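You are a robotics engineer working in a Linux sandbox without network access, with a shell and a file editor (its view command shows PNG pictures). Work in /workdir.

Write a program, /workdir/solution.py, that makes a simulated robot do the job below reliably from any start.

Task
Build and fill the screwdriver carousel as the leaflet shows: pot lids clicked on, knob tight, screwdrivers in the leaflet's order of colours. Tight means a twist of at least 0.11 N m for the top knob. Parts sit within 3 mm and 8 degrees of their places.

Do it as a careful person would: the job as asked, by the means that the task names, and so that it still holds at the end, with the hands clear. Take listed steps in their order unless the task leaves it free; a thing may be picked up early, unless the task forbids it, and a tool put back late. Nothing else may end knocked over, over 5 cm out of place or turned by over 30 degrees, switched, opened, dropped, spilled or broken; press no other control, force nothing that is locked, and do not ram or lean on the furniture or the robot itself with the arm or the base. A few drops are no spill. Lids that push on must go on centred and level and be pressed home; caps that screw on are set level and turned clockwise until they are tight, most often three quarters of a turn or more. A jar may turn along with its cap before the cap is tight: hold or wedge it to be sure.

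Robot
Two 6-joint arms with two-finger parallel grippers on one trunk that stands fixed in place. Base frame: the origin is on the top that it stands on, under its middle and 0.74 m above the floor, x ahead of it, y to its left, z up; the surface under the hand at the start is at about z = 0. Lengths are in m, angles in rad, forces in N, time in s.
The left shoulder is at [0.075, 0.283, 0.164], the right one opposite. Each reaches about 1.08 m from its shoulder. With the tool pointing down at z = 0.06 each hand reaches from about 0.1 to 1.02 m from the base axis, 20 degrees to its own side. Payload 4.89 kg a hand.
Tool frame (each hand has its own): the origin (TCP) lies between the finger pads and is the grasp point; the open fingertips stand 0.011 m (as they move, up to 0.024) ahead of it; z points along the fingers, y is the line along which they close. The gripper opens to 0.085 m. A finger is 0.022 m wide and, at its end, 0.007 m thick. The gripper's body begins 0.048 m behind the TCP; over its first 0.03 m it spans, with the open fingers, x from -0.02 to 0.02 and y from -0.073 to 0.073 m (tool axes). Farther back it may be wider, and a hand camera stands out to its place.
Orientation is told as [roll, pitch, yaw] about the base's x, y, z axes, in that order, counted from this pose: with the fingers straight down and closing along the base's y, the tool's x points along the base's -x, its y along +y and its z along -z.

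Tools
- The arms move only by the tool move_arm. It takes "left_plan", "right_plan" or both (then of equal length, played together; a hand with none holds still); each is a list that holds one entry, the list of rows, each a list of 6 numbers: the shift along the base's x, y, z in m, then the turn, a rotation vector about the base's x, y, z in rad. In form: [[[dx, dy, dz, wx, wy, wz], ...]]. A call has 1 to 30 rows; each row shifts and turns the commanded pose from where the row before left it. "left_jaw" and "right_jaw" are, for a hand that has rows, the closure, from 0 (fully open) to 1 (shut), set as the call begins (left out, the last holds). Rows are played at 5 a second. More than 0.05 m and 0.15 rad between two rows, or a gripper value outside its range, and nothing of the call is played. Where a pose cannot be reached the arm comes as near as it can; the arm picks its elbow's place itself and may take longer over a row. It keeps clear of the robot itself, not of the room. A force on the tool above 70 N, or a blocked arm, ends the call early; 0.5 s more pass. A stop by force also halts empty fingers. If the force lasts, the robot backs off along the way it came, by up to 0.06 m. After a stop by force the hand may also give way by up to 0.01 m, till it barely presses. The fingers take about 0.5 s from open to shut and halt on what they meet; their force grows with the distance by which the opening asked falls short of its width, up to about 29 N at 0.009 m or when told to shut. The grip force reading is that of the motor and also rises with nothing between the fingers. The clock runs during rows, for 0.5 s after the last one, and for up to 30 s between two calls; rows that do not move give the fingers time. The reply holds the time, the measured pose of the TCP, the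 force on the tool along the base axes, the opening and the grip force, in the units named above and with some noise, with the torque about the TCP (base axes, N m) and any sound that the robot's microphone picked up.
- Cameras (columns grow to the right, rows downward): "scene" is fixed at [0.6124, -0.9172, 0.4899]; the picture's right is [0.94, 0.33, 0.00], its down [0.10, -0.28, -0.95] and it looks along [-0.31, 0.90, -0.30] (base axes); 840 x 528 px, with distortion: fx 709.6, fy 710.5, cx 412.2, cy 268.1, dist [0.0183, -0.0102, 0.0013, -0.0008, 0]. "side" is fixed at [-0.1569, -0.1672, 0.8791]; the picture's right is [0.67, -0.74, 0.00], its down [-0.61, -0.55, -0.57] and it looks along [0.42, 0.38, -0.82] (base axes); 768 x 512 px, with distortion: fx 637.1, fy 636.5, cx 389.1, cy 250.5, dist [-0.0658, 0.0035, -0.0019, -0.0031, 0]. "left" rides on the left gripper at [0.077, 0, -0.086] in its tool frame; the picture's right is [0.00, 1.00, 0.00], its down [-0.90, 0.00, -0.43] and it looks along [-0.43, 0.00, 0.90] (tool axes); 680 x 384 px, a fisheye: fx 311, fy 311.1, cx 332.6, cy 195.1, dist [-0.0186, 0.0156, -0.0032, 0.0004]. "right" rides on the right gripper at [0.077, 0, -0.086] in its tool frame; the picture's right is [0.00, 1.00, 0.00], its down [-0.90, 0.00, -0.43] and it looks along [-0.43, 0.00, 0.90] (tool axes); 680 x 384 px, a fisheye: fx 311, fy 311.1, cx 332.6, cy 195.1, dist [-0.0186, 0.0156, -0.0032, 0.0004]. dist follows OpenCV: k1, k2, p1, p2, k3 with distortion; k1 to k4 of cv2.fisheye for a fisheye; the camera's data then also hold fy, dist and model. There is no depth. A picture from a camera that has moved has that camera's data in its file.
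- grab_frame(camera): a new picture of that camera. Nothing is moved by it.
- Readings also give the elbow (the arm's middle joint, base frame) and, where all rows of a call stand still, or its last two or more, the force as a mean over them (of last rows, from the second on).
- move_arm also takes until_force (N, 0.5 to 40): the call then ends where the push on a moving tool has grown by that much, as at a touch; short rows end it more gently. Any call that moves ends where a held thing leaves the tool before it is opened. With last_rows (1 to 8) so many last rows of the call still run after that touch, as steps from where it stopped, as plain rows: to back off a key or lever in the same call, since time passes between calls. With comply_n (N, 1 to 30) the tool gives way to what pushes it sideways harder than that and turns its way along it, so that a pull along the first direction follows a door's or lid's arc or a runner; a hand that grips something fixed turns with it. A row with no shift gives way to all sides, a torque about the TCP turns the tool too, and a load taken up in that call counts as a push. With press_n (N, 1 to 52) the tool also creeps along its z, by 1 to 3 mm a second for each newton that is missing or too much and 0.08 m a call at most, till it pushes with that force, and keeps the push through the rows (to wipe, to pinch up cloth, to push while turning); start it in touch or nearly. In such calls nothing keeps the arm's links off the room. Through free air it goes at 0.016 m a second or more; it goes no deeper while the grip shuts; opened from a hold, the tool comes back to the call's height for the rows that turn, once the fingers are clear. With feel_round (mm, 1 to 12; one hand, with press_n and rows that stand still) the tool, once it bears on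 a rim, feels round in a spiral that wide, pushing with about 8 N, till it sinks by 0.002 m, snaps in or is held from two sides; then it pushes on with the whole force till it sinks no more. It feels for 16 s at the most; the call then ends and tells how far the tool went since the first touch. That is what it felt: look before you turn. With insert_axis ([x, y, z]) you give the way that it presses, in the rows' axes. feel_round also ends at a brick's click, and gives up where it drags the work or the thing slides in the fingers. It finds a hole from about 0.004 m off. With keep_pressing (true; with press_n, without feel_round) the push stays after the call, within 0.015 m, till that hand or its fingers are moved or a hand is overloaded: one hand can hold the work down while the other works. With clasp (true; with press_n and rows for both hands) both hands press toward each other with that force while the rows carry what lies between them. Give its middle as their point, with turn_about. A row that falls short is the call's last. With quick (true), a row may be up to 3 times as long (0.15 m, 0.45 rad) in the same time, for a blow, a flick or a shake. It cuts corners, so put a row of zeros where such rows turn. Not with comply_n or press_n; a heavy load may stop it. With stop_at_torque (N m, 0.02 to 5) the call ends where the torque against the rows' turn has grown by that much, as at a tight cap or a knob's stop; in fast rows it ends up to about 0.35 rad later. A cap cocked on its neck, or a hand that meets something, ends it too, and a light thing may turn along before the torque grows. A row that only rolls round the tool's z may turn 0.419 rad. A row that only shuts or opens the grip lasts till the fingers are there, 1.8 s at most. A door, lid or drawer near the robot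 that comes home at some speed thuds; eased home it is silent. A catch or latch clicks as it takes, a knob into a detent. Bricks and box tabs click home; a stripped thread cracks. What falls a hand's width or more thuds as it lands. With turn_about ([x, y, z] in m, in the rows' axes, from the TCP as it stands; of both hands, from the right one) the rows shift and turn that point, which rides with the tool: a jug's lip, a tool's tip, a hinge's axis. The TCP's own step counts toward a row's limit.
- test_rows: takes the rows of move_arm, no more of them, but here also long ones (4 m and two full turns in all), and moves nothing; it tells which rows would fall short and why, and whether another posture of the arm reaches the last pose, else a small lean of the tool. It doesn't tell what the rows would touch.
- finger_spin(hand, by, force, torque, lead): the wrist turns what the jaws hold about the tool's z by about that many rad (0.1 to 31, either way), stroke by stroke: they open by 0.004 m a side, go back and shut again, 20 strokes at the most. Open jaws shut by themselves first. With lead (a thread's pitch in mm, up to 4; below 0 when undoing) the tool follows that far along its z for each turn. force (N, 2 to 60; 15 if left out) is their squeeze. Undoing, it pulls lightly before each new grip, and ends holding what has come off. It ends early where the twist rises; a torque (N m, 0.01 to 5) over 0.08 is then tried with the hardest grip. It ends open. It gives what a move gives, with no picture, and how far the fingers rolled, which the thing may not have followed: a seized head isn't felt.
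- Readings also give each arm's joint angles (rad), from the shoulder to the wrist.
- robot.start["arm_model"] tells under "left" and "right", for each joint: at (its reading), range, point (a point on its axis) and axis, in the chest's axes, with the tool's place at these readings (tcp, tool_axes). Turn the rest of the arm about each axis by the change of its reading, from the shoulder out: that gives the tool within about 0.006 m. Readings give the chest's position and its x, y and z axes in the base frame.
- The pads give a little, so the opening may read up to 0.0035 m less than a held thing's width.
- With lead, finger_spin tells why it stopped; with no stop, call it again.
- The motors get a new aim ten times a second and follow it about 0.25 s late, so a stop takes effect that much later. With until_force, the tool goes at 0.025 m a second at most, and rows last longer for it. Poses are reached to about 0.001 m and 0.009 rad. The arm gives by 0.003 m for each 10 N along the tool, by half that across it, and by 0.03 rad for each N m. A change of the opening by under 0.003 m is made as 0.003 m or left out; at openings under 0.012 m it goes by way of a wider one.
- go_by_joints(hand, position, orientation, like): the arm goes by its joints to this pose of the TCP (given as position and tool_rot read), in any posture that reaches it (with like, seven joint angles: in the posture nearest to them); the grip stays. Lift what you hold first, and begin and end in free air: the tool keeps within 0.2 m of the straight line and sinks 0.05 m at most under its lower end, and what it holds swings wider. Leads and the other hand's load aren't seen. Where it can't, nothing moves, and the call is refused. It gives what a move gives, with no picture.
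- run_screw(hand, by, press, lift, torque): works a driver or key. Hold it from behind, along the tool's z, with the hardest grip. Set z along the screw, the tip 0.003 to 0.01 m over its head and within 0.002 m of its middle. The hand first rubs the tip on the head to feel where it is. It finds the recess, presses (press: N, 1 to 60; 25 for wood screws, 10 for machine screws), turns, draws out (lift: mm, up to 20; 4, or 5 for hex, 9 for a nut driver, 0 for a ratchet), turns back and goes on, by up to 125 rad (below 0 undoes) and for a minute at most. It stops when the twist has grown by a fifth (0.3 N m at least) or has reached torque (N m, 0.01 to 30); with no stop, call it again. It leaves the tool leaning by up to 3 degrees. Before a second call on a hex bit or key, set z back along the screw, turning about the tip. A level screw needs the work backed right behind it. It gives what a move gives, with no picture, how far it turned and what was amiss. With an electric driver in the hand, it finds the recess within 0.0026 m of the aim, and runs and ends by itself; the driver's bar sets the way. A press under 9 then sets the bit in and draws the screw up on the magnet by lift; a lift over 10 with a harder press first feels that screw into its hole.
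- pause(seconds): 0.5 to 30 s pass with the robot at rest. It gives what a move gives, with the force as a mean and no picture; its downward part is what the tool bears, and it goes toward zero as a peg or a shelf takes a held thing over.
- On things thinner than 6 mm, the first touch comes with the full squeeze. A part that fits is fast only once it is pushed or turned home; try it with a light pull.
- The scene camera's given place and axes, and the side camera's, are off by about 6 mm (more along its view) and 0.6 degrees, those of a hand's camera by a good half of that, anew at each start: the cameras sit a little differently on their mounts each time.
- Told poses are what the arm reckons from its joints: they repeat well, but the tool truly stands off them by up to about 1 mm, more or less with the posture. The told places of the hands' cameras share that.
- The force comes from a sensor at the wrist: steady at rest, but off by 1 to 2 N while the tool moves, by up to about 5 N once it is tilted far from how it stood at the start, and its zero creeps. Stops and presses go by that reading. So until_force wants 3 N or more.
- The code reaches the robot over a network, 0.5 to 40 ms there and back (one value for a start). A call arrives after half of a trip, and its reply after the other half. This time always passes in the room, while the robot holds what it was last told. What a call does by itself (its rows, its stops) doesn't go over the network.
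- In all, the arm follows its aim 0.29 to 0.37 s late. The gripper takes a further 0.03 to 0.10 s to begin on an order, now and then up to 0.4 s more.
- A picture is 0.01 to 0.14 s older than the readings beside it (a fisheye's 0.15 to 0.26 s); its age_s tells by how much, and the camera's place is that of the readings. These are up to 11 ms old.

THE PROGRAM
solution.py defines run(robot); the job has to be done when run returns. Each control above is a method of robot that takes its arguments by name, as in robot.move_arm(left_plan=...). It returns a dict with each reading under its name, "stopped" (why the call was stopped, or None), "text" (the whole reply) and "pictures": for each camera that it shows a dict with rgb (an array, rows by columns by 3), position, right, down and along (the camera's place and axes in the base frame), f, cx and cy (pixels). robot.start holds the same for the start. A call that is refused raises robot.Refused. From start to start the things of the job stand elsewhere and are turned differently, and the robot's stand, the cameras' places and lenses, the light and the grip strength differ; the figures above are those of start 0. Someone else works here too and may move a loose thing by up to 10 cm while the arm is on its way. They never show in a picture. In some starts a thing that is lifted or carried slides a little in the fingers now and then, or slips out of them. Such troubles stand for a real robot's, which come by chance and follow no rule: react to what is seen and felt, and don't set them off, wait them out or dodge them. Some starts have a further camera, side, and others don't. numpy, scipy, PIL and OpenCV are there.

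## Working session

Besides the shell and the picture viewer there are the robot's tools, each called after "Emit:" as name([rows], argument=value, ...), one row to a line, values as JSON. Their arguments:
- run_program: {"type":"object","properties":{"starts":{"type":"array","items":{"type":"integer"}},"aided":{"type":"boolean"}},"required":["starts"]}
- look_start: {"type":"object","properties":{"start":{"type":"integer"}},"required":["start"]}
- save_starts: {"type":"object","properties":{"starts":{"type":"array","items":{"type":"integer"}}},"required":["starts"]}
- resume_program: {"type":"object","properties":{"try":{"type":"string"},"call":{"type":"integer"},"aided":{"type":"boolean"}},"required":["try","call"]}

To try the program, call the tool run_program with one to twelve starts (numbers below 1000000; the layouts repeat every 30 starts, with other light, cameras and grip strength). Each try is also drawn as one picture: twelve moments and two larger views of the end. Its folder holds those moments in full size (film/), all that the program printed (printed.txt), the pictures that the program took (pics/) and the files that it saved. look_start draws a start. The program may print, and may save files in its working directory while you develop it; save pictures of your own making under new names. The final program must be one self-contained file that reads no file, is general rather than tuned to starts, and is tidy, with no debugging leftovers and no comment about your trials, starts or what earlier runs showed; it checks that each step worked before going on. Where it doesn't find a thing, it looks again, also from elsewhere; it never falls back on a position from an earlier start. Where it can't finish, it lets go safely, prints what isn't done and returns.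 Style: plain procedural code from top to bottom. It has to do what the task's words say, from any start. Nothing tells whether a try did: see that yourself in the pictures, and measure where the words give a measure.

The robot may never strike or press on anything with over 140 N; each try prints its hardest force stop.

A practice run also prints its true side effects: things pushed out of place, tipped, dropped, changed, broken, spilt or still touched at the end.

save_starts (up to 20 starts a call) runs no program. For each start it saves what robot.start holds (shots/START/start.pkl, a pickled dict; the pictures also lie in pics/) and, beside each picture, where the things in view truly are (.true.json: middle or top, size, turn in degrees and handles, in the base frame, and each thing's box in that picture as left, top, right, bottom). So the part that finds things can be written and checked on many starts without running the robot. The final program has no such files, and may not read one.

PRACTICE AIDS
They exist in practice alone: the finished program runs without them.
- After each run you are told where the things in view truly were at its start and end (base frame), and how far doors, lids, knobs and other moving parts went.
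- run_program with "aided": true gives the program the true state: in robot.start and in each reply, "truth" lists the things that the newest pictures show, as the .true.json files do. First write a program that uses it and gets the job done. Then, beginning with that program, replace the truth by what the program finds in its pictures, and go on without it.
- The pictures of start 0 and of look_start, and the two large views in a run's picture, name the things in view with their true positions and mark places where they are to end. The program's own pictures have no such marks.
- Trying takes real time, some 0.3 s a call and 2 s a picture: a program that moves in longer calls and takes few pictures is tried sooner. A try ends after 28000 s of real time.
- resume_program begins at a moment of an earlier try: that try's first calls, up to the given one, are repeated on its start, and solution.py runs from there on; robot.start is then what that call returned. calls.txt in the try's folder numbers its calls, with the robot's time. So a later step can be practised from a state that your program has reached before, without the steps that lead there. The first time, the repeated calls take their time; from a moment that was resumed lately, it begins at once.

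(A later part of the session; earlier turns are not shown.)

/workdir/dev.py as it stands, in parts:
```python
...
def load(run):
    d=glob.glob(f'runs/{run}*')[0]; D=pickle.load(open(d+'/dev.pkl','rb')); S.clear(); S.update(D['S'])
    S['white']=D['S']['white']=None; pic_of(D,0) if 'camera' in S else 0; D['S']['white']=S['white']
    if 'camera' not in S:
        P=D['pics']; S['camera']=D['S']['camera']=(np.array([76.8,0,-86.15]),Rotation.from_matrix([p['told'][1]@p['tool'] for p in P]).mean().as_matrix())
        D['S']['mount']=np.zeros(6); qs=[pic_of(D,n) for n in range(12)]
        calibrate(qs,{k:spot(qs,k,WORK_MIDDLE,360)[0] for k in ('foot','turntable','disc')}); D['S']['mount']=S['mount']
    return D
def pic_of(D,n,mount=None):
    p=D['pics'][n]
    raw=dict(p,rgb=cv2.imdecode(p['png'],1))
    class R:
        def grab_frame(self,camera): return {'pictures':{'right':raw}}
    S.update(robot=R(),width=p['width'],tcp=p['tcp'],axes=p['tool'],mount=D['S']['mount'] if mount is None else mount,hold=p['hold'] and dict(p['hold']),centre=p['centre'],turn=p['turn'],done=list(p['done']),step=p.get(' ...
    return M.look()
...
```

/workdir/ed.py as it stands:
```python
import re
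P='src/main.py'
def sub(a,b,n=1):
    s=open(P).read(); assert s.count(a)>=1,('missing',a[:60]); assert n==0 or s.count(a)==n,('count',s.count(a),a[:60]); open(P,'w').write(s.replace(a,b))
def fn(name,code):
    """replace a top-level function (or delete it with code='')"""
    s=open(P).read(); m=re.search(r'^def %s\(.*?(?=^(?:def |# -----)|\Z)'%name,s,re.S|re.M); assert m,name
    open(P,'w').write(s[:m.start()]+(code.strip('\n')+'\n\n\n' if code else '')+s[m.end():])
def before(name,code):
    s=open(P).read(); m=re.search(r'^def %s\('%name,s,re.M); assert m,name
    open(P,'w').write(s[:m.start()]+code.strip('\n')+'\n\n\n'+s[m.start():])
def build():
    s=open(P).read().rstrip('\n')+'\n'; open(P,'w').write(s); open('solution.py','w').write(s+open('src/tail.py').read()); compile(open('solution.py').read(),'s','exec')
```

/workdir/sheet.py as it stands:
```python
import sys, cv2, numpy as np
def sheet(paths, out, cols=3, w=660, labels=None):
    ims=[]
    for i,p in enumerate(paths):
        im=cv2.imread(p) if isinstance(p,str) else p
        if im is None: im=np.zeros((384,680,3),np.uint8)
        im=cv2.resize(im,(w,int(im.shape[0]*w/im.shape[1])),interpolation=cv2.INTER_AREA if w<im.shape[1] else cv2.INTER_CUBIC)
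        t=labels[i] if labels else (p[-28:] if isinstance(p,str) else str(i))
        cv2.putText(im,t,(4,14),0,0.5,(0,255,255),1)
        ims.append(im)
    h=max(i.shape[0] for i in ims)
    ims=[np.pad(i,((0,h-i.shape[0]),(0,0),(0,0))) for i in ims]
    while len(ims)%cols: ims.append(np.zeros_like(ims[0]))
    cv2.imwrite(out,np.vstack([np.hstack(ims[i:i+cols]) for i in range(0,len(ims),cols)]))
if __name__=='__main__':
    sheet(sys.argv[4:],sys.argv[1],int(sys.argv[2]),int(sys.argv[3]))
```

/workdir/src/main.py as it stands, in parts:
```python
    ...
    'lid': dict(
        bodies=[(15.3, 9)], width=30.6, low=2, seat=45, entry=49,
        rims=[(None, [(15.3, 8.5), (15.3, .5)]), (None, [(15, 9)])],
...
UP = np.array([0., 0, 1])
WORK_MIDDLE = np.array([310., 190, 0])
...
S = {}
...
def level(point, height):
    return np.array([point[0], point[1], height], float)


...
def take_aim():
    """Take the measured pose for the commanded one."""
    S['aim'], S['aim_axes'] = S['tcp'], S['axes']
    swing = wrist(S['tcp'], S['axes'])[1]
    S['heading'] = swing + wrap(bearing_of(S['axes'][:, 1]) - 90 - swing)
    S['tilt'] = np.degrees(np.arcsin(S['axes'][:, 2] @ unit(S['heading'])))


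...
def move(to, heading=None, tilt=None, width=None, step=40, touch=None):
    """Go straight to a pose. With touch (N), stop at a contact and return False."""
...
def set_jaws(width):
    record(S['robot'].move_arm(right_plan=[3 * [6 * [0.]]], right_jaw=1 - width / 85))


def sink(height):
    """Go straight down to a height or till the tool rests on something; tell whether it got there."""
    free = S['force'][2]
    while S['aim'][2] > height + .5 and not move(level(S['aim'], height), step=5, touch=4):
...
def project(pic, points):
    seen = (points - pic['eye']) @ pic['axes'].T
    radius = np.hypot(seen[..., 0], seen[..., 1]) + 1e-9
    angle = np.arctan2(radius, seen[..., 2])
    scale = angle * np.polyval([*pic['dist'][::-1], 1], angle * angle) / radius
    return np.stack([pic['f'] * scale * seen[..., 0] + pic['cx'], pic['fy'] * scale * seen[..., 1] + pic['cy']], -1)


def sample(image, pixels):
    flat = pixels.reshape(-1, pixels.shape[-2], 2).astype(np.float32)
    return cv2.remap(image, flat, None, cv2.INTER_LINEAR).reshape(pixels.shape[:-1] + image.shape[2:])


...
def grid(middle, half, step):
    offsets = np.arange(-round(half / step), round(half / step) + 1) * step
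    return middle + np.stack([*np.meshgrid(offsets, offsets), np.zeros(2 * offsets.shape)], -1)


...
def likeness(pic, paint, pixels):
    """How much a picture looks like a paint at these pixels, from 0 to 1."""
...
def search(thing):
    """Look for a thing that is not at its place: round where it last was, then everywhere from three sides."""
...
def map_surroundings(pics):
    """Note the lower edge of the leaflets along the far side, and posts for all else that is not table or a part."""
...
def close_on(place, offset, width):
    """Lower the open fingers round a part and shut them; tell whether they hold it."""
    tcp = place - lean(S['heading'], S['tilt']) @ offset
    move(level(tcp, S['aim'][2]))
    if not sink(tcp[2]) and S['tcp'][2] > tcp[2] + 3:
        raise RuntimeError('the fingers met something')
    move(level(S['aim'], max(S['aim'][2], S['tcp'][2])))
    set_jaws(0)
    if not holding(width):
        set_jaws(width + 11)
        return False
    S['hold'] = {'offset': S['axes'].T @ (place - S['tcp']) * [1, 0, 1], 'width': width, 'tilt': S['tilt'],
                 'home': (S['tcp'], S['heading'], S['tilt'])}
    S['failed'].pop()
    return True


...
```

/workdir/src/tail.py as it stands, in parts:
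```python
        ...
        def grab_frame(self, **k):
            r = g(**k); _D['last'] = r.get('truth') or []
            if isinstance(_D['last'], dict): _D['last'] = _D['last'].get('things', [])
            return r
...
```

View /workdir/v/a.png

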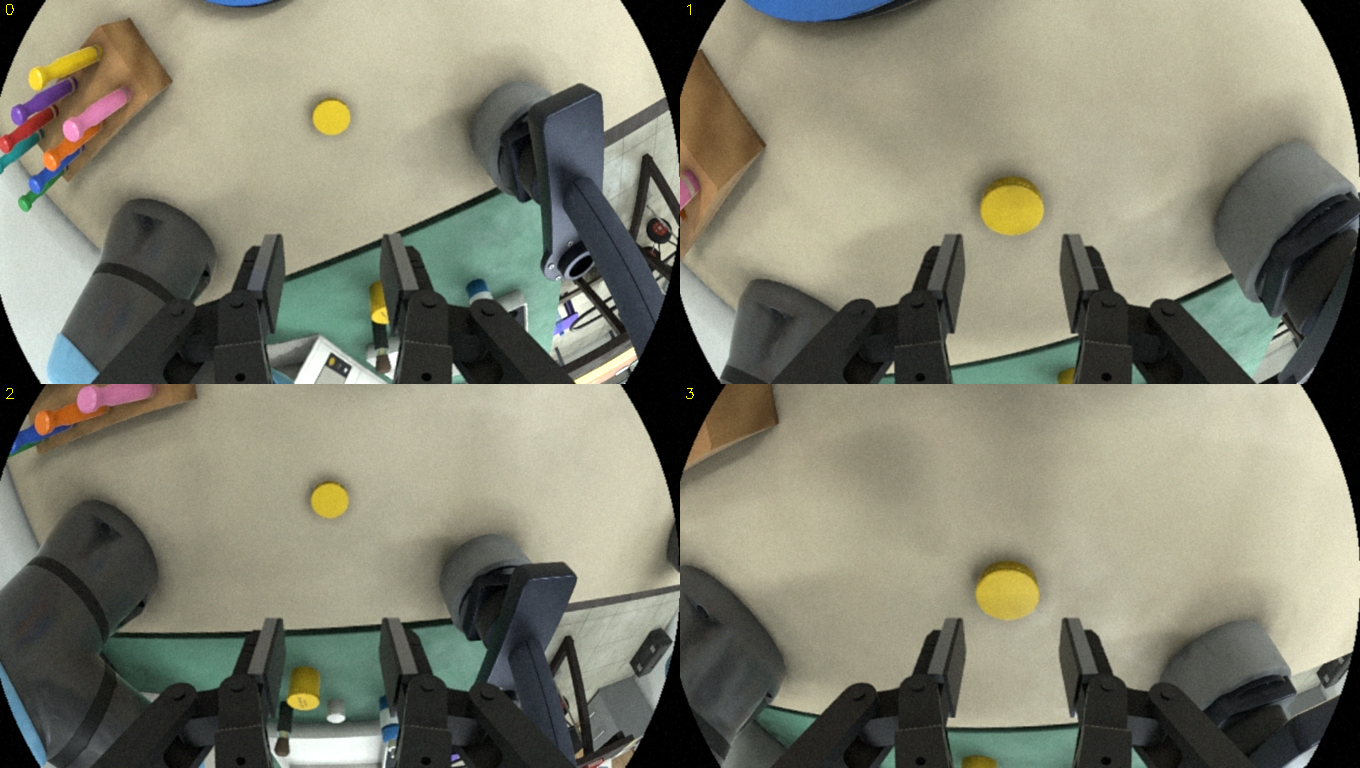

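```bash
cd /workdir && cat > solution.py <<'EOF'
import numpy as np
def show(tag, r):
    print(tag, np.round(np.array(r['right_position'])*1e3,1), r['right_tool_rot'], 'F', r['right_contact_force'], 'T', r['right_wrist_torque'], 'w', r['right_width'], r['right_grip_force'], r['right_joint angles'], (r['stopped'] or '')[:120])
def run(robot):
    show('start', robot.start)
    robot.grab_frame(camera='right')
    r = robot.move_arm(right_plan=[3*[6*[0.]]], right_jaw=1.); show('shut', r); print(r['text'][:600])
    robot.grab_frame(camera='right'); robot.grab_frame(camera='scene')
EOF
```

```text
(no output)
```

Emit:
resume_program(try="023_start131", call=221)

```text
start 131: the program ran to its end; ended at 433 s after 4 calls; force stops 1, the hardest at 100 N; side effects: car lid is still touched; picture: runs/024_start131/film.png
truly, at the start (base frame, m): carousel foot middle [0.265, 0.12, 0.066], turned -91.0 degrees; thrust bearing middle [0.272, 0.453, 0.005], turned -159.0 degrees; lower turntable middle [0.44, 0.02, 0.013], turned -90.0 degrees; screw pot middle [0.114, 0.006, 0.012], turned -74.0 degrees; screw pot middle [0.106, 0.093, 0.012], turned 156.0 degrees; screw pot middle [0.46, 0.207, 0.012], turned -34.0 degrees; column middle [0.56, -0.099, 0.025], turned 104.0 degrees; holder disc middle [0.439, 0.322, 0.01], turned -2.0 degrees; red screwdriver middle [0.26, 0.352, 0.06], turned -92.0 degrees; orange screwdriver middle [0.214, 0.311, 0.06], turned -92.0 degrees; yellow screwdriver middle [0.257, 0.268, 0.06], turned -92.0 degrees; green screwdriver middle [0.217, 0.395, 0.06], turned -92.0 degrees; teal screwdriver middle [0.261, 0.394, 0.06], turned -92.0 degrees; blue screwdriver middle [0.216, 0.353, 0.06], turned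 -92.0 degrees; purple screwdriver middle [0.258, 0.31, 0.06], turned -92.0 degrees; pink screwdriver middle [0.213, 0.269, 0.06], turned -92.0 degrees
truly, at the end (base frame, m): carousel foot middle [0.265, 0.12, 0.066], turned -91.0 degrees; thrust bearing middle [0.264, 0.12, 0.017], turned 154.0 degrees; lower turntable middle [0.264, 0.12, 0.034], turned -58.0 degrees; screw pot middle [0.226, 0.097, 0.037], turned -174.0 degrees; screw pot middle [0.303, 0.099, 0.037], turned -161.0 degrees; screw pot middle [0.263, 0.164, 0.037], turned -144.0 degrees; column middle [0.56, -0.099, 0.025], turned 104.0 degrees; holder disc middle [0.439, 0.322, 0.01], turned -2.0 degrees; red screwdriver middle [0.26, 0.352, 0.06], turned -92.0 degrees; orange screwdriver middle [0.214, 0.311, 0.06], turned -92.0 degrees; yellow screwdriver middle [0.257, 0.268, 0.06], turned -92.0 degrees; green screwdriver middle [0.217, 0.395, 0.06], turned -92.0 degrees; teal screwdriver middle [0.261, 0.394, 0.06], turned -92.0 degrees; blue screwdriver middle [0.216, 0.353, 0.06], turned -92.0 degrees; purple screwdriver middle [0.258, 0.31, 0.06], turned -92.0 degrees; pink screwdriver middle [0.213, 0.269, 0.06], turned -92.0 degrees
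start [ 94.6 150.5  29.3] [0.0, -0.182, 2.618] F [-0.3, -0.2, 0.0] T [0.05, -0.03, 0.0] w 0.0419 0.1 [1.194, 0.415, 0.0, 1.983, 2.424, 1.391, -1.421] 
shut [ 94.9 151.9  32.1] [0.0, -0.182, 2.618] F [0.5, -0.4, 1.6] T [0.1, -0.04, -0.01] w 0.0297 0.2 [1.196, 0.412, 0.0, 1.976, 2.416, 1.391, -1.421] stopped in row 1 (right hand): the force on the tool passed its limit at 100 N (the readings are from after the stop); t
t: 432.7
left_position: [0.0135, 0.1702, 0.7212]
left_tool_rot: [0.0, 0.003, -1.201]
left_contact_force: [0.3, -0.6, -0.2]
left_mean force: [0.28, -0.17, -0.09]
left_wrist_torque: [0.08, 0.03, 0.01]
left_width: 0.0851
left_grip_force: 0.2
left_joint angles: [1.199, 0.003, 0.0, 0.295, 0.295, 1.571, -0.002]
left_elbow: [0.0542, 0.4162, 0.589]
right_position: [0.0949, 0.1519, 0.0321]
right_tool_rot: [0.0, -0.182, 2.618]
right_contact_force: [0.5, -0.4, 1.6]
right_mean force: [-0.14, -1.42, 5.13]
right_wrist_torque: [0.1, -0.04, -0.01]
right_width: 0.0297
right_grip_force: 0.2
right_joint angles:
```

```bash
cd /workdir && ls runs/024_start131/pics; python3 - <<'EOF'
import cv2,glob,numpy as np
from sheet import sheet
fs=sorted(glob.glob('runs/024_start131/pics/*right*.png'))[-2:]+sorted(glob.glob('runs/024_start131/pics/*scene*.png'))[-1:]
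print(fs)
ims=[cv2.resize(cv2.imread(f)[170:340,230:440],None,fx=3,fy=3,interpolation=cv2.INTER_CUBIC) for f in fs[:2]]+[cv2.imread(fs[2])]
sheet(ims,'v/a.png',3,520)
EOF
```

```text
263_right.json
263_right.png
265_right.json
265_right.png
266_scene.json
266_scene.png
['runs/024_start131/pics/263_right.png', 'runs/024_start131/pics/265_right.png', 'runs/024_start131/pics/266_scene.png']
```

View /workdir/v/a.png

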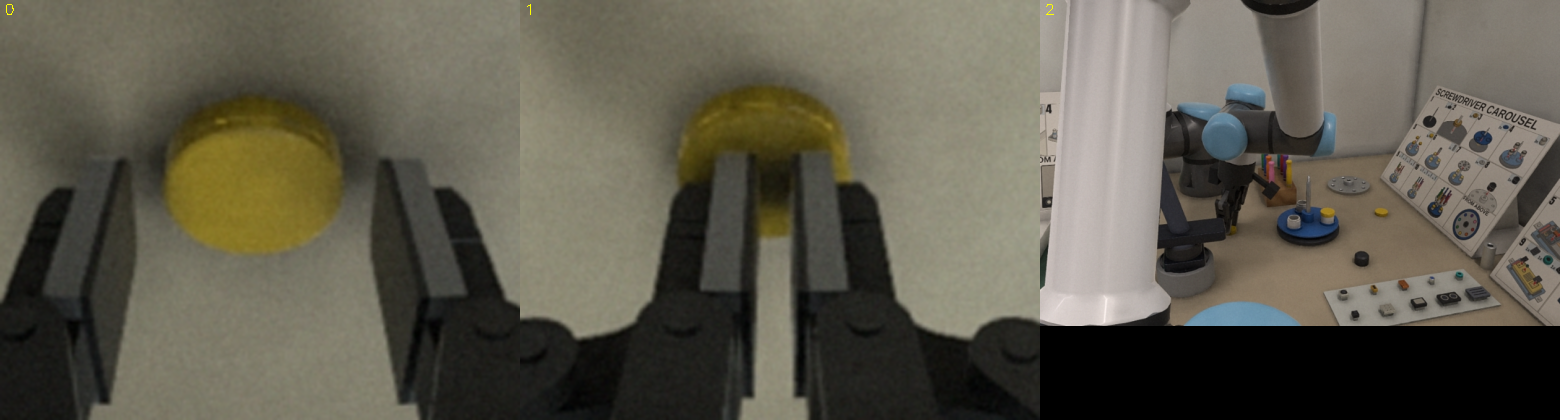

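```bash
cd /workdir && cat > solution.py <<'EOF'
import numpy as np
Z=6*[0.]
def show(tag, r):
    print(tag, np.round(np.array(r['right_position'])*1e3,1), 'F', r.get('right_mean force', r['right_contact_force']), 'w', r['right_width'], r['right_grip_force'], (r['stopped'] or '')[25:75])
def run(robot):
    r=robot.start
    def goto(z):
        nonlocal r
        for _ in range(3):
            d=z/1e3-r['right_position'][2]
            if abs(d)>.00015: r=robot.move_arm(right_plan=[[[0,0,d,0,0,0],Z,Z]])
    def jaws(w):
        nonlocal r
        r=robot.move_arm(right_plan=[3*[Z]], right_jaw=1-w/85)
    goto(26.5)
    for k in range(6):
        r=robot.move_arm(right_plan=[[[0,0,-.0007,0,0,0],Z,Z]]); show('down',r)
        if r.get('right_mean force')[2]>2.5: break
    for z in (26.4,27.4,28.2,28.8):
        goto(z); jaws(0); show('shut %.1f'%z, r); jaws(41.6)
    for z in (29.4,30,30.6,31.2,32):
        goto(z); jaws(28); show('soft %.1f'%z, r); jaws(0); show('   then shut', r); jaws(41.6)
EOF
```

```text
(no output)
```

Emit:
resume_program(try="023_start131", call=221)

```text
start 131: the program ran to its end; ended at 509 s after 52 calls; force stops 2, the hardest at 70 N; side effects: none; picture: runs/025_start131/film.png
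truly, at the start (base frame, m): carousel foot middle [0.265, 0.12, 0.066], turned -91.0 degrees; thrust bearing middle [0.272, 0.453, 0.005], turned -159.0 degrees; lower turntable middle [0.44, 0.02, 0.013], turned -90.0 degrees; screw pot middle [0.114, 0.006, 0.012], turned -74.0 degrees; screw pot middle [0.106, 0.093, 0.012], turned 156.0 degrees; screw pot middle [0.46, 0.207, 0.012], turned -34.0 degrees; column middle [0.56, -0.099, 0.025], turned 104.0 degrees; holder disc middle [0.439, 0.322, 0.01], turned -2.0 degrees; red screwdriver middle [0.26, 0.352, 0.06], turned -92.0 degrees; orange screwdriver middle [0.214, 0.311, 0.06], turned -92.0 degrees; yellow screwdriver middle [0.257, 0.268, 0.06], turned -92.0 degrees; green screwdriver middle [0.217, 0.395, 0.06], turned -92.0 degrees; teal screwdriver middle [0.261, 0.394, 0.06], turned -92.0 degrees; blue screwdriver middle [0.216, 0.353, 0.06], turned -92.0 degrees; purple screwdriver middle [0.258, 0.31, 0.06], turned -92.0 degrees; pink screwdriver middle [0.213, 0.269, 0.06], turned -92.0 degrees
truly, at the end (base frame, m): carousel foot middle [0.265, 0.12, 0.066], turned -91.0 degrees; lower turntable middle [0.264, 0.12, 0.034], turned -58.0 degrees; screw pot middle [0.226, 0.097, 0.037], turned -174.0 degrees; screw pot middle [0.303, 0.099, 0.037], turned -161.0 degrees; screw pot middle [0.263, 0.164, 0.037], turned -144.0 degrees; column middle [0.56, -0.099, 0.025], turned 104.0 degrees; holder disc middle [0.439, 0.322, 0.01], turned -2.0 degrees; red screwdriver middle [0.26, 0.352, 0.06], turned -92.0 degrees; orange screwdriver middle [0.214, 0.311, 0.06], turned -92.0 degrees; yellow screwdriver middle [0.257, 0.268, 0.06], turned -92.0 degrees; green screwdriver middle [0.217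, 0.395, 0.06], turned -92.0 degrees; teal screwdriver middle [0.261, 0.394, 0.06], turned -92.0 degrees; blue screwdriver middle [0.216, 0.353, 0.06], turned -92.0 degrees; purple screwdriver middle [0.258, 0.31, 0.06], turned -92.0 degrees; pink screwdriver middle [0.213, 0.269, 0.06], turned -92.0 degrees; pot lid middle [0.303, 0.099, 0.05], turned 87.0 degrees
down [ 94.9 150.7  25.5] F [-0.5, -0.25, -0.06] w 0.0419 0.0 
down [ 94.9 150.7  25.5] F [-0.54, -0.22, -0.06] w 0.0419 0.0 
down [ 94.6 150.7  24.5] F [-0.38, -0.07, 0.05] w 0.0419 0.1 
down [ 94.8 150.6  23.4] F [-0.38, -0.19, 0.87] w 0.0419 0.2 
down [ 94.8 150.6  23.4] F [-0.43, -0.09, 1.03] w 0.0419 0.2 
down [ 94.8 150.7  23.4] F [-0.74, -0.66, 3.01] w 0.0419 0.5 
shut 26.4 [ 95.1 150.6  27.4] F [-0.41, -0.39, 0.33] w 0.0307 41.1 
shut 27.4 [ 95.1 150.7  27.4] F [-0.43, -0.36, 0.28] w 0.0307 40.9 
shut 28.2 [ 94.9 150.7  28.2] F [-0.46, -0.3, 0.21] w 0.0307 40.4 
shut 28.8 [ 95.  150.6  28.7] F [-0.35, -0.31, 0.47] w 0.0307 40.6 
soft 29.4 [ 95.  150.7  28.7] F [-0.32, -0.46, 0.09] w 0.0307 17.5 
   then shut [ 95.  150.7  28.7] F [-0.33, -0.37, 0.08] w 0.0307 39.4 
soft 30.0 [ 95.4 151.1  32.9] F [-0.12, -1.46, 3.85] w 0.029 0.1 and): the force on the tool passed its limit at 70
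   then shut [ 95.4 150.9  34. ] F [-0.35, -1.67, 7.09] w 0.0 31.3 
soft 30.6 [ 95.4 151.4  32.9] F [-0.01, -0.65, 1.76] w 0.0248 0.1 and): the force on the tool passed its limit at 70
   then shut [ 95.3 151.1  33.9] F [0.87, -1.46, 7.5] w 0.0007 1.8 
soft 31.2 [ 94.9 151.   31.8] F [0.02, -0.62, 2.41] w 0.0284 0.2 
   then shut [ 95.4 151.2  34. ] F [-0.17, -1.96, 7.83] w 0.0 30.9 
soft 32.0 [ 95.4 151.3  32.2] F [0.11, 0.08, 1.43] w 0.0281 0.4 
   then shut [ 95.8 151.4  34.1] F [-0.05, -1.22, 5.02] w 0.0 31.0
```

```bash
cd /workdir && cat > e33.py <<'EOF'
from ed import *
sub("""    if not sink(tcp[2]) and S['tcp'][2] > tcp[2] + 3:
        raise RuntimeError('the fingers met something')
    move(level(S['aim'], max(S['aim'][2], S['tcp'][2])))
    set_jaws(0)
""","""    if sink(tcp[2]):
        # Fingers that stand a little too high would ride up over a flat part's edge.
        for _ in range(3):
            if S['tcp'][2] > tcp[2] + .5:
                move(S['aim'] - min(S['tcp'][2] - tcp[2], 1) * UP)
    elif S['tcp'][2] < tcp[2] + 2:
        move(level(S['aim'], S['tcp'][2]))
    else:
        raise RuntimeError('the fingers met something')
    set_jaws(0)
""")
sub("width=30.6, low=2,","width=30.6, low=1,")
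sub("""right_jaw=1 - width / 85))


def sink""","""right_jaw=1 - width / 85))
    if S['reply']['stopped']:
        take_aim()


def sink""")
build()
EOF
python3 e33.py; python3 - <<'EOF'
import re,glob,numpy as np,collections
E=collections.defaultdict(list); FM=collections.defaultdict(float)
for f in glob.glob('runs/0[12][1-9]_*/log.txt'):
    if f<'runs/019': continue
    L=open(f).read().split('\n'); k=None
    for i,l in enumerate(L):
        if l.startswith('== STEP'): k=l.split()[2]; k=k if k in 'bearing turntable pot lid column disc knob'.split() else 'driver'
        m=re.search(r' F \[([^\]]*)\]',l)
        if m and k: FM[k]=max(FM[k],np.linalg.norm([float(x) for x in m[1].split()]))
        if l.startswith('   jaws 0 ') and L[i-2].startswith('   mv'):
            m=re.search(r' d \[([^\]]*)\]',L[i-2]); E[k].append(float(m[1].split()[2]))
for k,v in E.items(): print(k,len(v),np.percentile(v,[0,5,50,95,100]).round(1),'max F %.0f'%FM[k])
EOF
```

```text
bearing 32 [-1.  -0.6  0.1  0.9  1.3] max F 8
turntable 25 [-0.7 -0.5  0.2  0.7  0.7] max F 7
pot 129 [-1.9 -1.4  0.1  1.5  2.2] max F 9
lid 40 [-0.5 -0.4  0.2  0.8  0.8] max F 28
column 79 [-2.1 -0.9 -0.2  1.1  1.6] max F 10
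disc 12 [-0.6 -0.6 -0.2  0.8  1.2] max F 5
knob 12 [-0.7 -0.6 -0.4  0.6  0.9] max F 9
driver 96 [-1.1 -0.8 -0.2  0.6  1. ] max F 7
```

```bash
cd /workdir && ls shots | tr '\n' ' '; cat > t13.py <<'EOF'
from dev import *
import os
# rectify the leaflet from the survey pictures of many runs
seen={}; 
for d in sorted(glob.glob('runs/0[12]*_start*'),reverse=True):
    s=int(d.split('start')[1])
    if s%30 not in seen and os.path.exists(d+'/dev.pkl') and d>='runs/017': seen[s%30]=d
print(sorted(seen))
ims=[];names=[]
for k in sorted(seen):
    try:
        D=load(os.path.basename(seen[k]))
    except Exception as e: print(k,e); continue
    best=None
    for n in (0,3,4,7):
        im=cv2.imdecode(D['pics'][n]['png'],1)[:,:,::-1]
        if n==3: best=im
    ims.append(np.clip(cv2.rotate(best[:, :300].copy(),cv2.ROTATE_90_CLOCKWISE)*1.2,0,255).astype(np.uint8)); names.append(str(k))
sheet(ims,'v/a.png',5,384,names)
EOF
python3 t13.py
```

```text
0 1 10 11 12 13 14 15 16 17 18 19 2 20 21 22 23 24 25 26 27 28 29 3 4 5 6 7 8 9 [0, 1, 3, 4, 5, 6, 7, 8, 9, 10, 11, 12, 13, 14, 15, 16, 17, 18, 19, 20, 21, 22, 23, 24, 25, 26]
```

View /workdir/v/a.png

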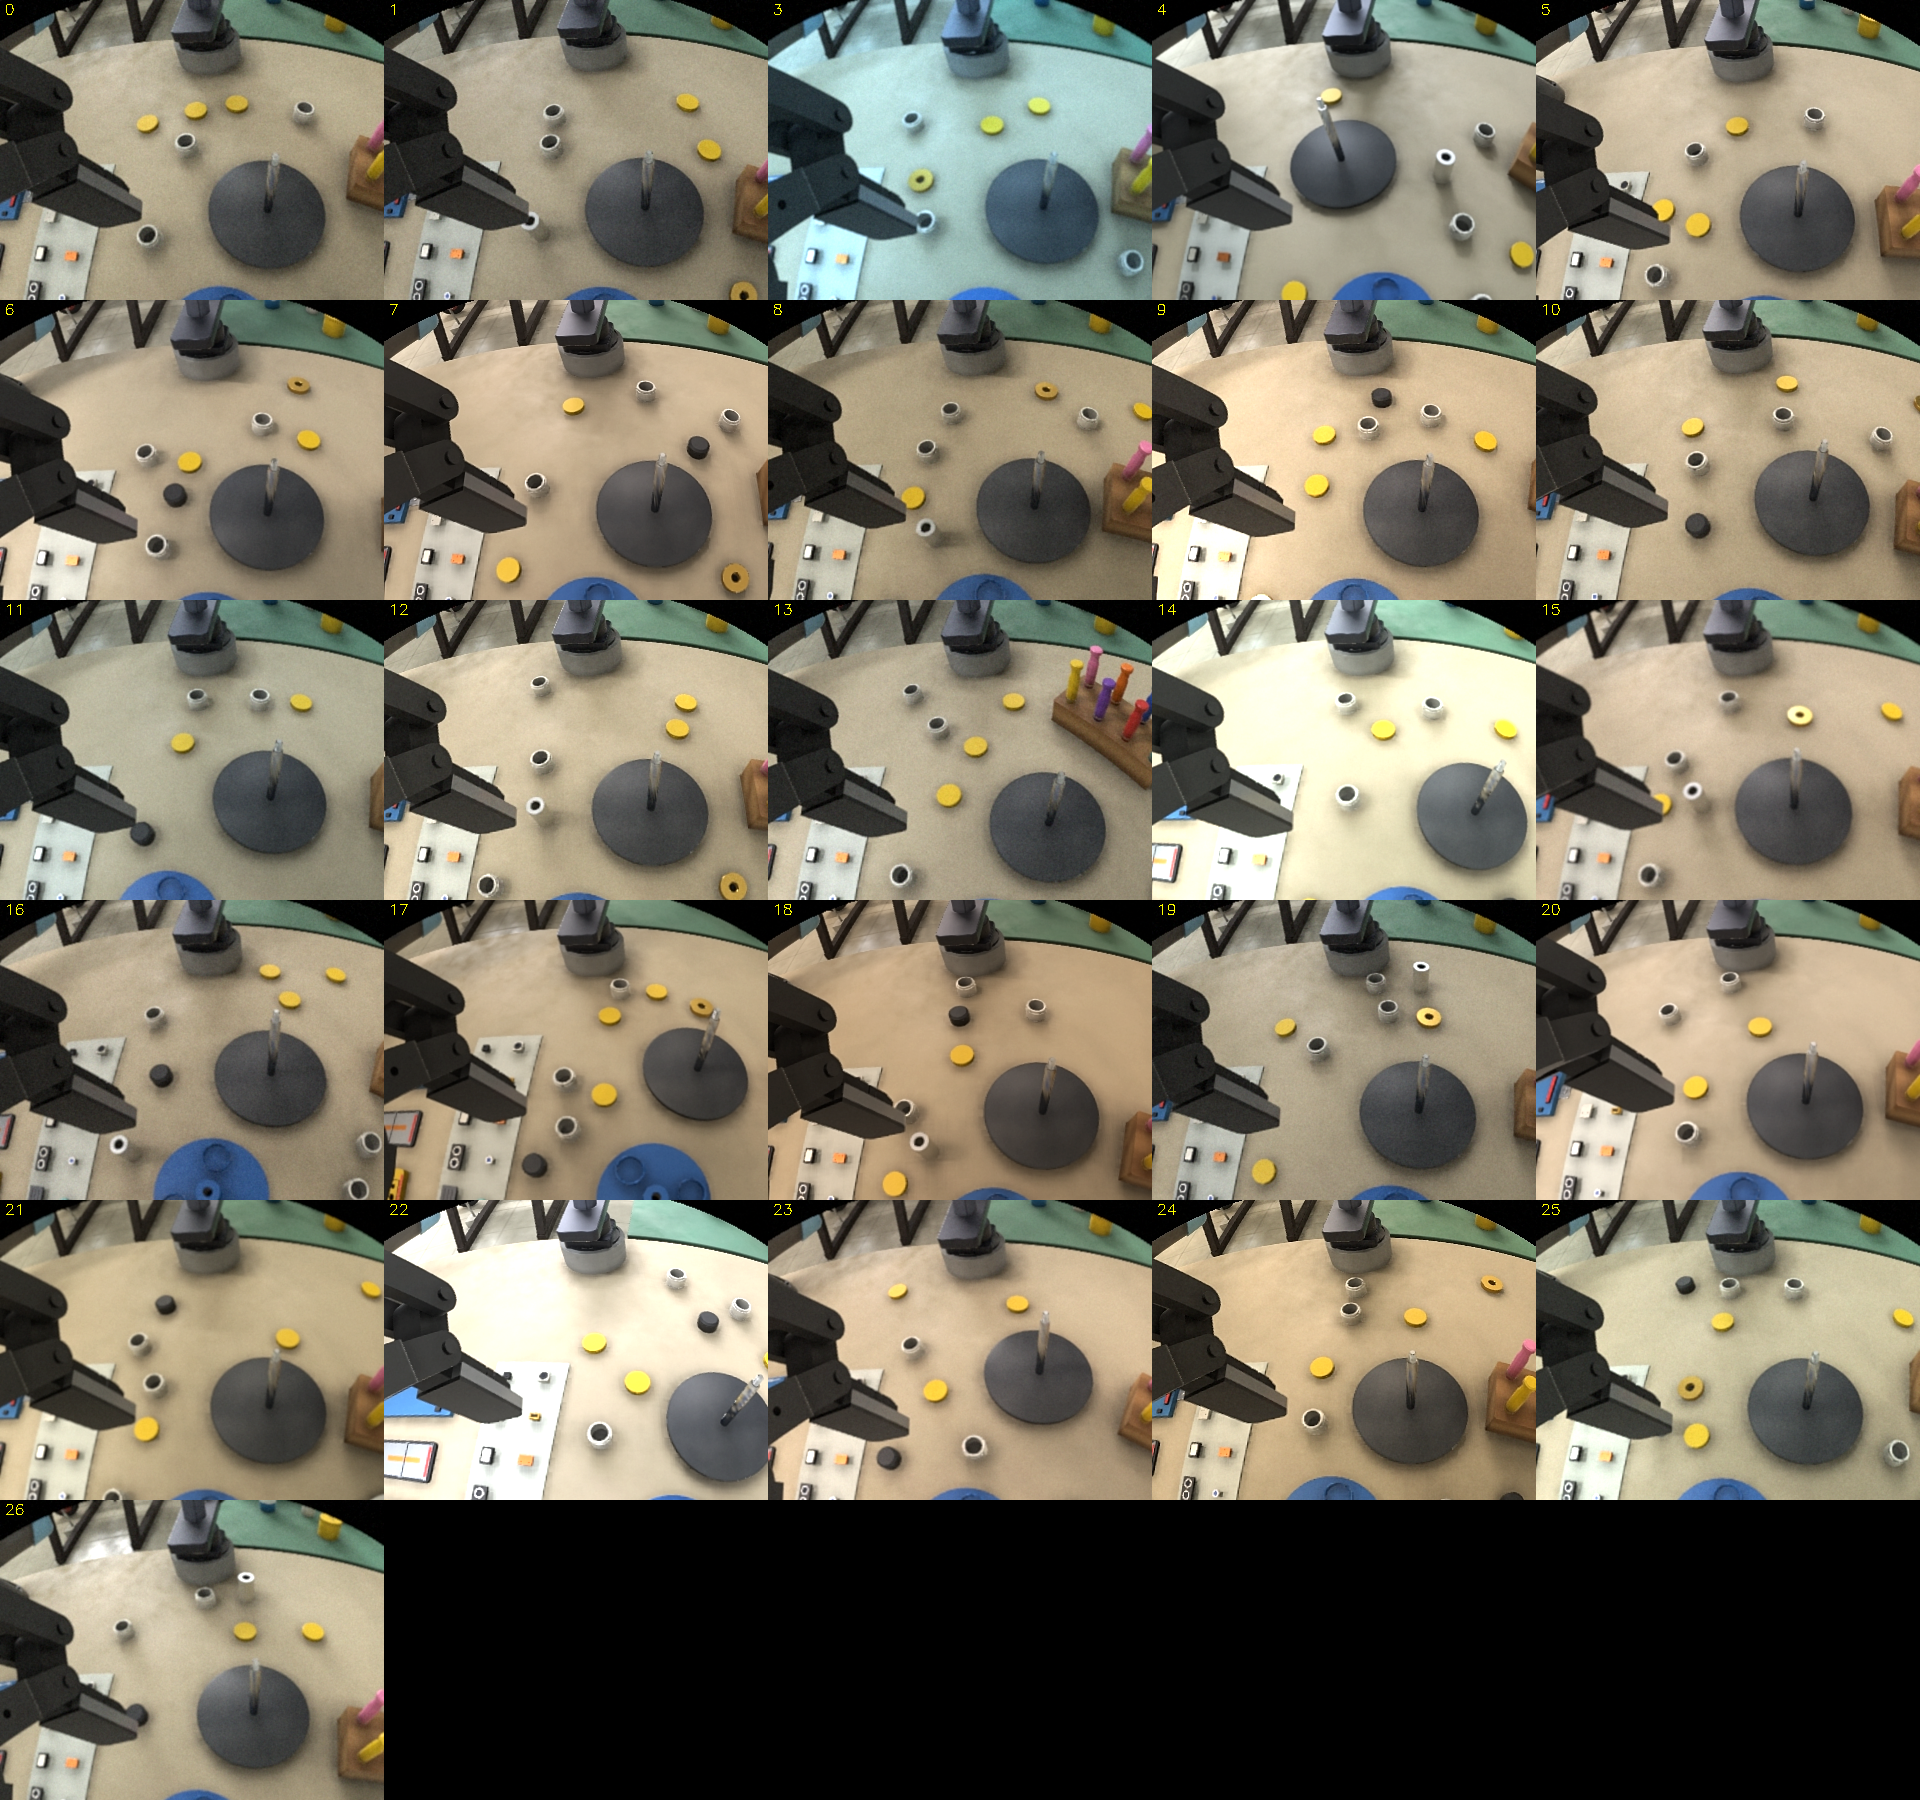

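```bash
cd /workdir && cat > t13.py <<'EOF'
from dev import *
import os
seen={}
for d in sorted(glob.glob('runs/0[12]*_start*'),reverse=True):
    s=int(d.split('start')[1])
    if s%30 not in seen and os.path.exists(d+'/dev.pkl') and d>='runs/017': seen[s%30]=d
ims=[];names=[]
for k in sorted(seen):
    D=load(os.path.basename(seen[k])); pics=[pic_of(D,n) for n in range(8)]
    S.setdefault('block',{}); S.setdefault('fixed',[]); S['loose']=[]; map_surroundings(pics); x0=S['leaflets']
    y,s=np.meshgrid(np.arange(150,-90,-.8),np.arange(150,-20,-.8)); G=np.stack([x0+.5*s,y,.87*s],-1)
    p=pics[0]; im=sample(np.clip(p['image'][:,:,::-1]*170,0,255).astype(np.uint8),project(p,G)); ims.append(im); names.append(str(k))
sheet(ims,'v/a.png',6,300,names)
EOF
python3 t13.py
```

```text
(no output)
```

View /workdir/v/a.png

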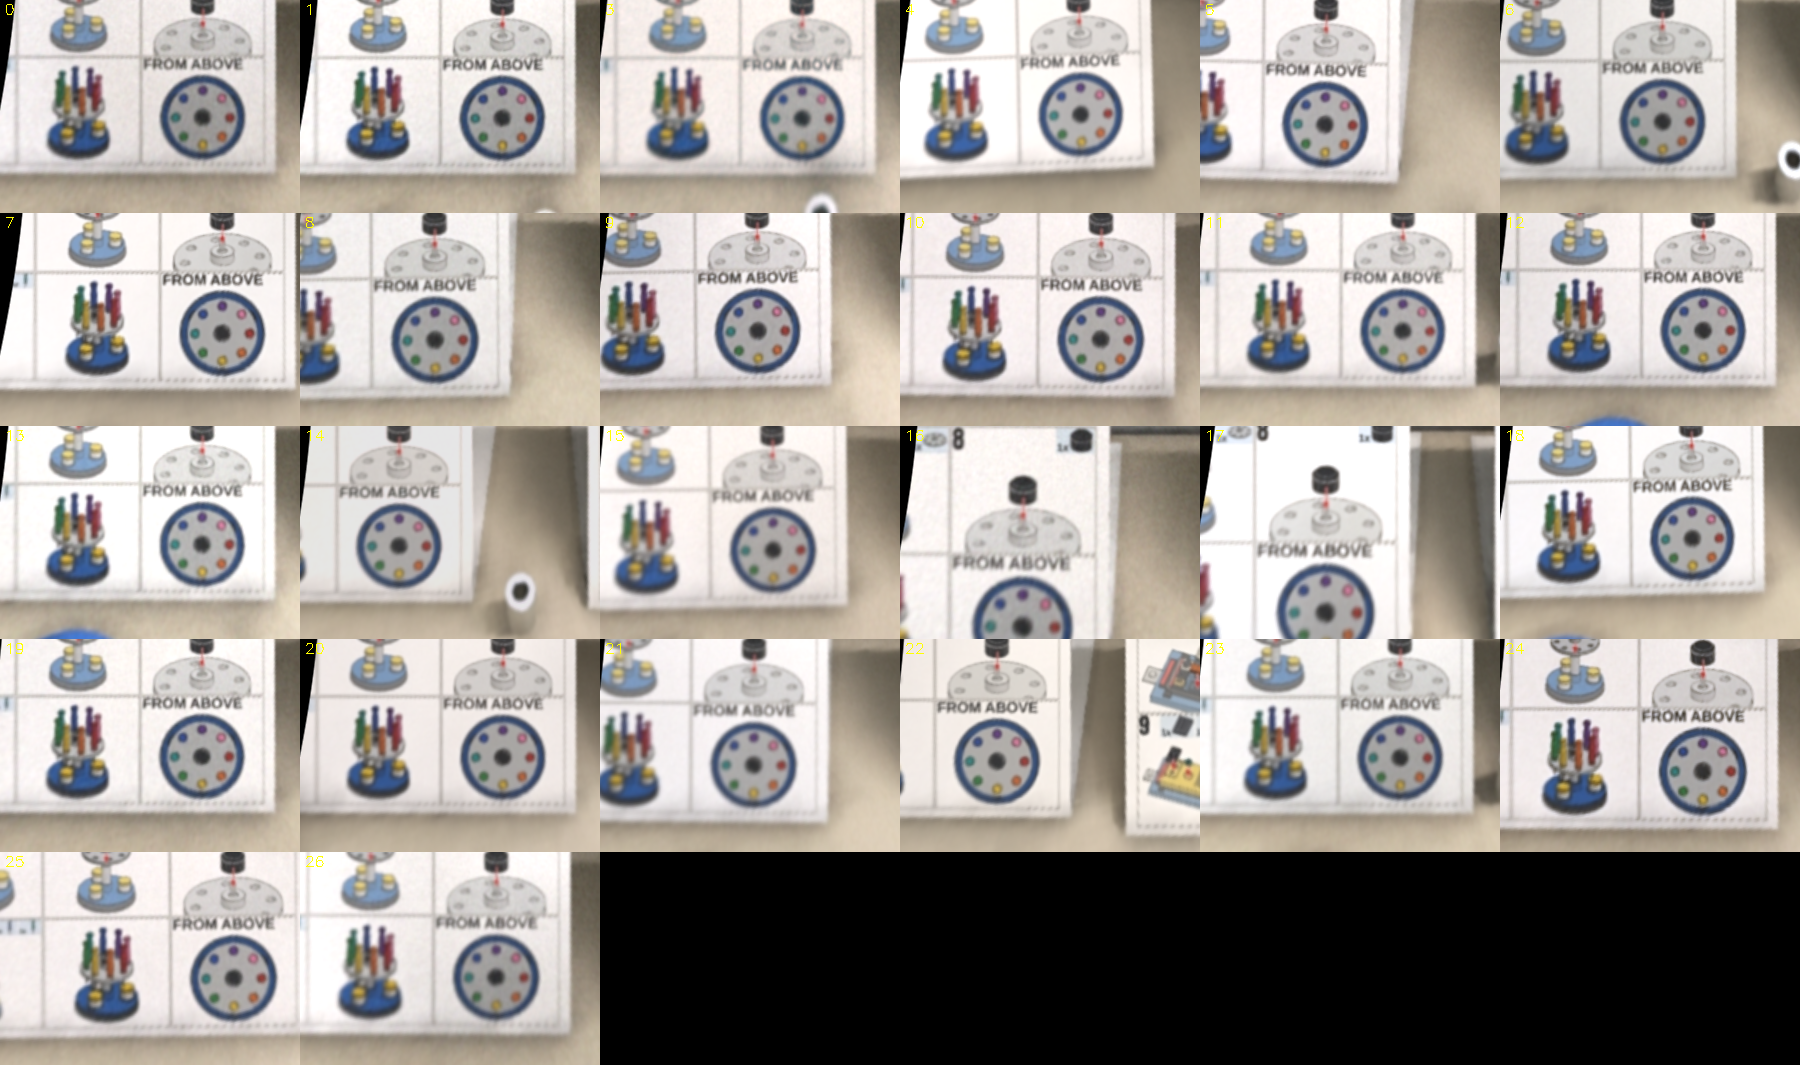

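```bash
cd /workdir && cat > t14.py <<'EOF'
from dev import *
import os
o=[]
for d in sorted(glob.glob('runs/0[12]*_start*'),reverse=True):
    if not os.path.exists(d+'/dev.pkl') or d<'runs/017' or d[5:8] in ('021','022','018'): continue
    s=int(d.split('start')[1]); D=load(os.path.basename(d)); pics=[pic_of(D,n) for n in range(12)]
    places = grid(WORK_MIDDLE, 450, 10); bare, views = 0, 0
    for pic in pics:
        pixels = project(pic, places)
        seen = sample(pic['clear'], pixels) * (np.linalg.norm(places - pic['eye'], axis=2) < 1.8 * pic['eye'][2])
        bare, views = bare + seen * likeness(pic, 'table', pixels), views + seen
    r = np.where(bare > .4 * views, places[..., 0], 0).max(1)[25:-30]
    o.append((s%30,s,np.percentile(r,[25,50,75]).round().tolist()))
for x in sorted(o): print(*x)
EOF
python3 t14.py | paste - - -
```

```text
3 3 [540.0, 540.0, 540.0]	4 4 [540.0, 540.0, 540.0]	5 5 [540.0, 540.0, 540.0]
6 6 [540.0, 540.0, 540.0]	7 7 [530.0, 530.0, 530.0]	8 8 [550.0, 550.0, 550.0]
9 9 [540.0, 540.0, 540.0]	10 10 [550.0, 550.0, 550.0]	11 11 [540.0, 540.0, 540.0]
11 71 [540.0, 540.0, 540.0]	11 131 [540.0, 540.0, 540.0]	12 72 [540.0, 540.0, 540.0]
12 132 [540.0, 540.0, 550.0]	13 13 [540.0, 540.0, 540.0]	14 74 [540.0, 540.0, 540.0]
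14 134 [540.0, 540.0, 540.0]	15 75 [550.0, 550.0, 550.0]	15 135 [550.0, 550.0, 550.0]
16 16 [480.0, 490.0, 490.0]	17 77 [490.0, 490.0, 490.0]	17 137 [490.0, 490.0, 490.0]
18 18 [530.0, 540.0, 540.0]	19 79 [540.0, 540.0, 550.0]	19 139 [540.0, 540.0, 540.0]
20 80 [540.0, 540.0, 540.0]	20 140 [540.0, 540.0, 550.0]	21 21 [550.0, 550.0, 550.0]
22 22 [550.0, 550.0, 550.0]	23 23 [540.0, 550.0, 550.0]	23 143 [540.0, 540.0, 540.0]
24 84 [550.0, 550.0, 550.0]	25 85 [550.0, 550.0, 550.0]	26 86 [550.0, 550.0, 550.0]
```

```bash
cd /workdir && cat runs/023_*/log.txt | grep -o "heard[^]]*" | sed -E 's/[0-9.]+//g' | sort | uniq -c; for d in runs/023_*; do awk '/== STEP knob/{f=1} /== STEP green/{f=0} f' $d/log.txt | awk '/ ok put/{g=1} g' | grep -E "^   (\*|mv)" | sed -E 's/.*(fingers rolled[^],]*).*stopped(.{0,60}).*/[\1 |\2]/; s/.*mv c[0-9]+ t[0-9]+ \[ *[^ ]+ +[^ ]+ +([^] ]+) *\].*Tz ([^ ]+).*/\1:\2/' | tr '\n' ' ' | cut -c1-420; echo; done; awk 'length>120{print FILENAME": "FNR": "length}' src/main.py
```

```text
     24 heard: snap
178.:-0.01 178.:0.0 150.1:0.02    * [fingers rolled: 18.326, strokes: 7]     * [fingers rolled: 15.708, strokes: 6]     * [fingers rolled: 3.613, strokes: 4] the twist at the wrist rose to the torque asked for 145.1:0.01 142.6:0.03 142.6:0.17 142.6:0.19 145.1:0.18 

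178.:0.0 178.:0.01 150.1:0.02    * [fingers rolled: 18.326, strokes: 7]     * [fingers rolled: 15.708, strokes: 6]     * [fingers rolled: 3.159, strokes: 4] the twist at the wrist rose to the torque asked for 144.7:0.0 142.:-0.02 142.:0.16 142.:0.18 144.5:0.16 

178.:0.01 178.:0.01 150.1:0.04    * [fingers rolled: 18.326, strokes: 7]     * [fingers rolled: 15.708, strokes: 6]     * [fingers rolled: 3.526, strokes: 4] the twist at the wrist rose to the torque asked for 146.1:0.02 143.5:0.04 143.5:0.16 143.5:0.2 143.5:0.23 146.:0.22 

178.:-0.02 178.:-0.01 150.1:0.0    * [fingers rolled: 18.326, strokes: 7]     * [fingers rolled: 15.708, strokes: 6]     * [fingers rolled: 3.508, strokes: 4] the twist at the wrist rose to the torque asked for 143.5:-0.01 141.:-0.04 141.:0.15 141.:0.18 143.5:0.14 

178.:-0.01 178.:0.0 150.1:0.02    * [fingers rolled: 18.326, strokes: 7]     * [fingers rolled: 15.708, strokes: 6]     * [fingers rolled: 3.56, strokes: 4] the twist at the wrist rose to the torque asked for 145.:0.0 142.5:0.03 142.5:0.13 142.5:0.17 142.5:0.2 145.:0.13 

178.:0.0 178.:-0.01 150.1:0.0    * [fingers rolled: 18.326, strokes: 7]     * [fingers rolled: 15.708, strokes: 6]     * [fingers rolled: 3.473, strokes: 4] the twist at the wrist rose to the torque asked for 145.1:0.0 142.5:0.01 142.5:0.18 142.5:0.19 145.:0.19 

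178.:-0.01 178.:0.0 150.1:0.01    * [fingers rolled: 18.326, strokes: 7]     * [fingers rolled: 15.708, strokes: 6]     * [fingers rolled: 3.543, strokes: 4] the twist at the wrist rose to the torque asked for 143.3:0.0 140.7:0.01 140.7:0.17 140.7:0.2 143.2:0.18 

178.:-0.01 178.:-0.01 150.1:0.0    * [fingers rolled: 18.326, strokes: 7]     * [fingers rolled: 15.708, strokes: 6]     * [fingers rolled: 3.595, strokes: 4] the twist at the wrist rose to the torque asked for 144.4:-0.01 141.9:0.01 141.9:0.09 141.9:0.09 141.9:0.1 141.9:0.15 141.9:0.11 141.9:0.19 141.9:0.19 144.4:0.1 

src/main.py: 683: 122
src/main.py: 705: 124
src/main.py: 707: 125
src/main.py: 1131: 138
```

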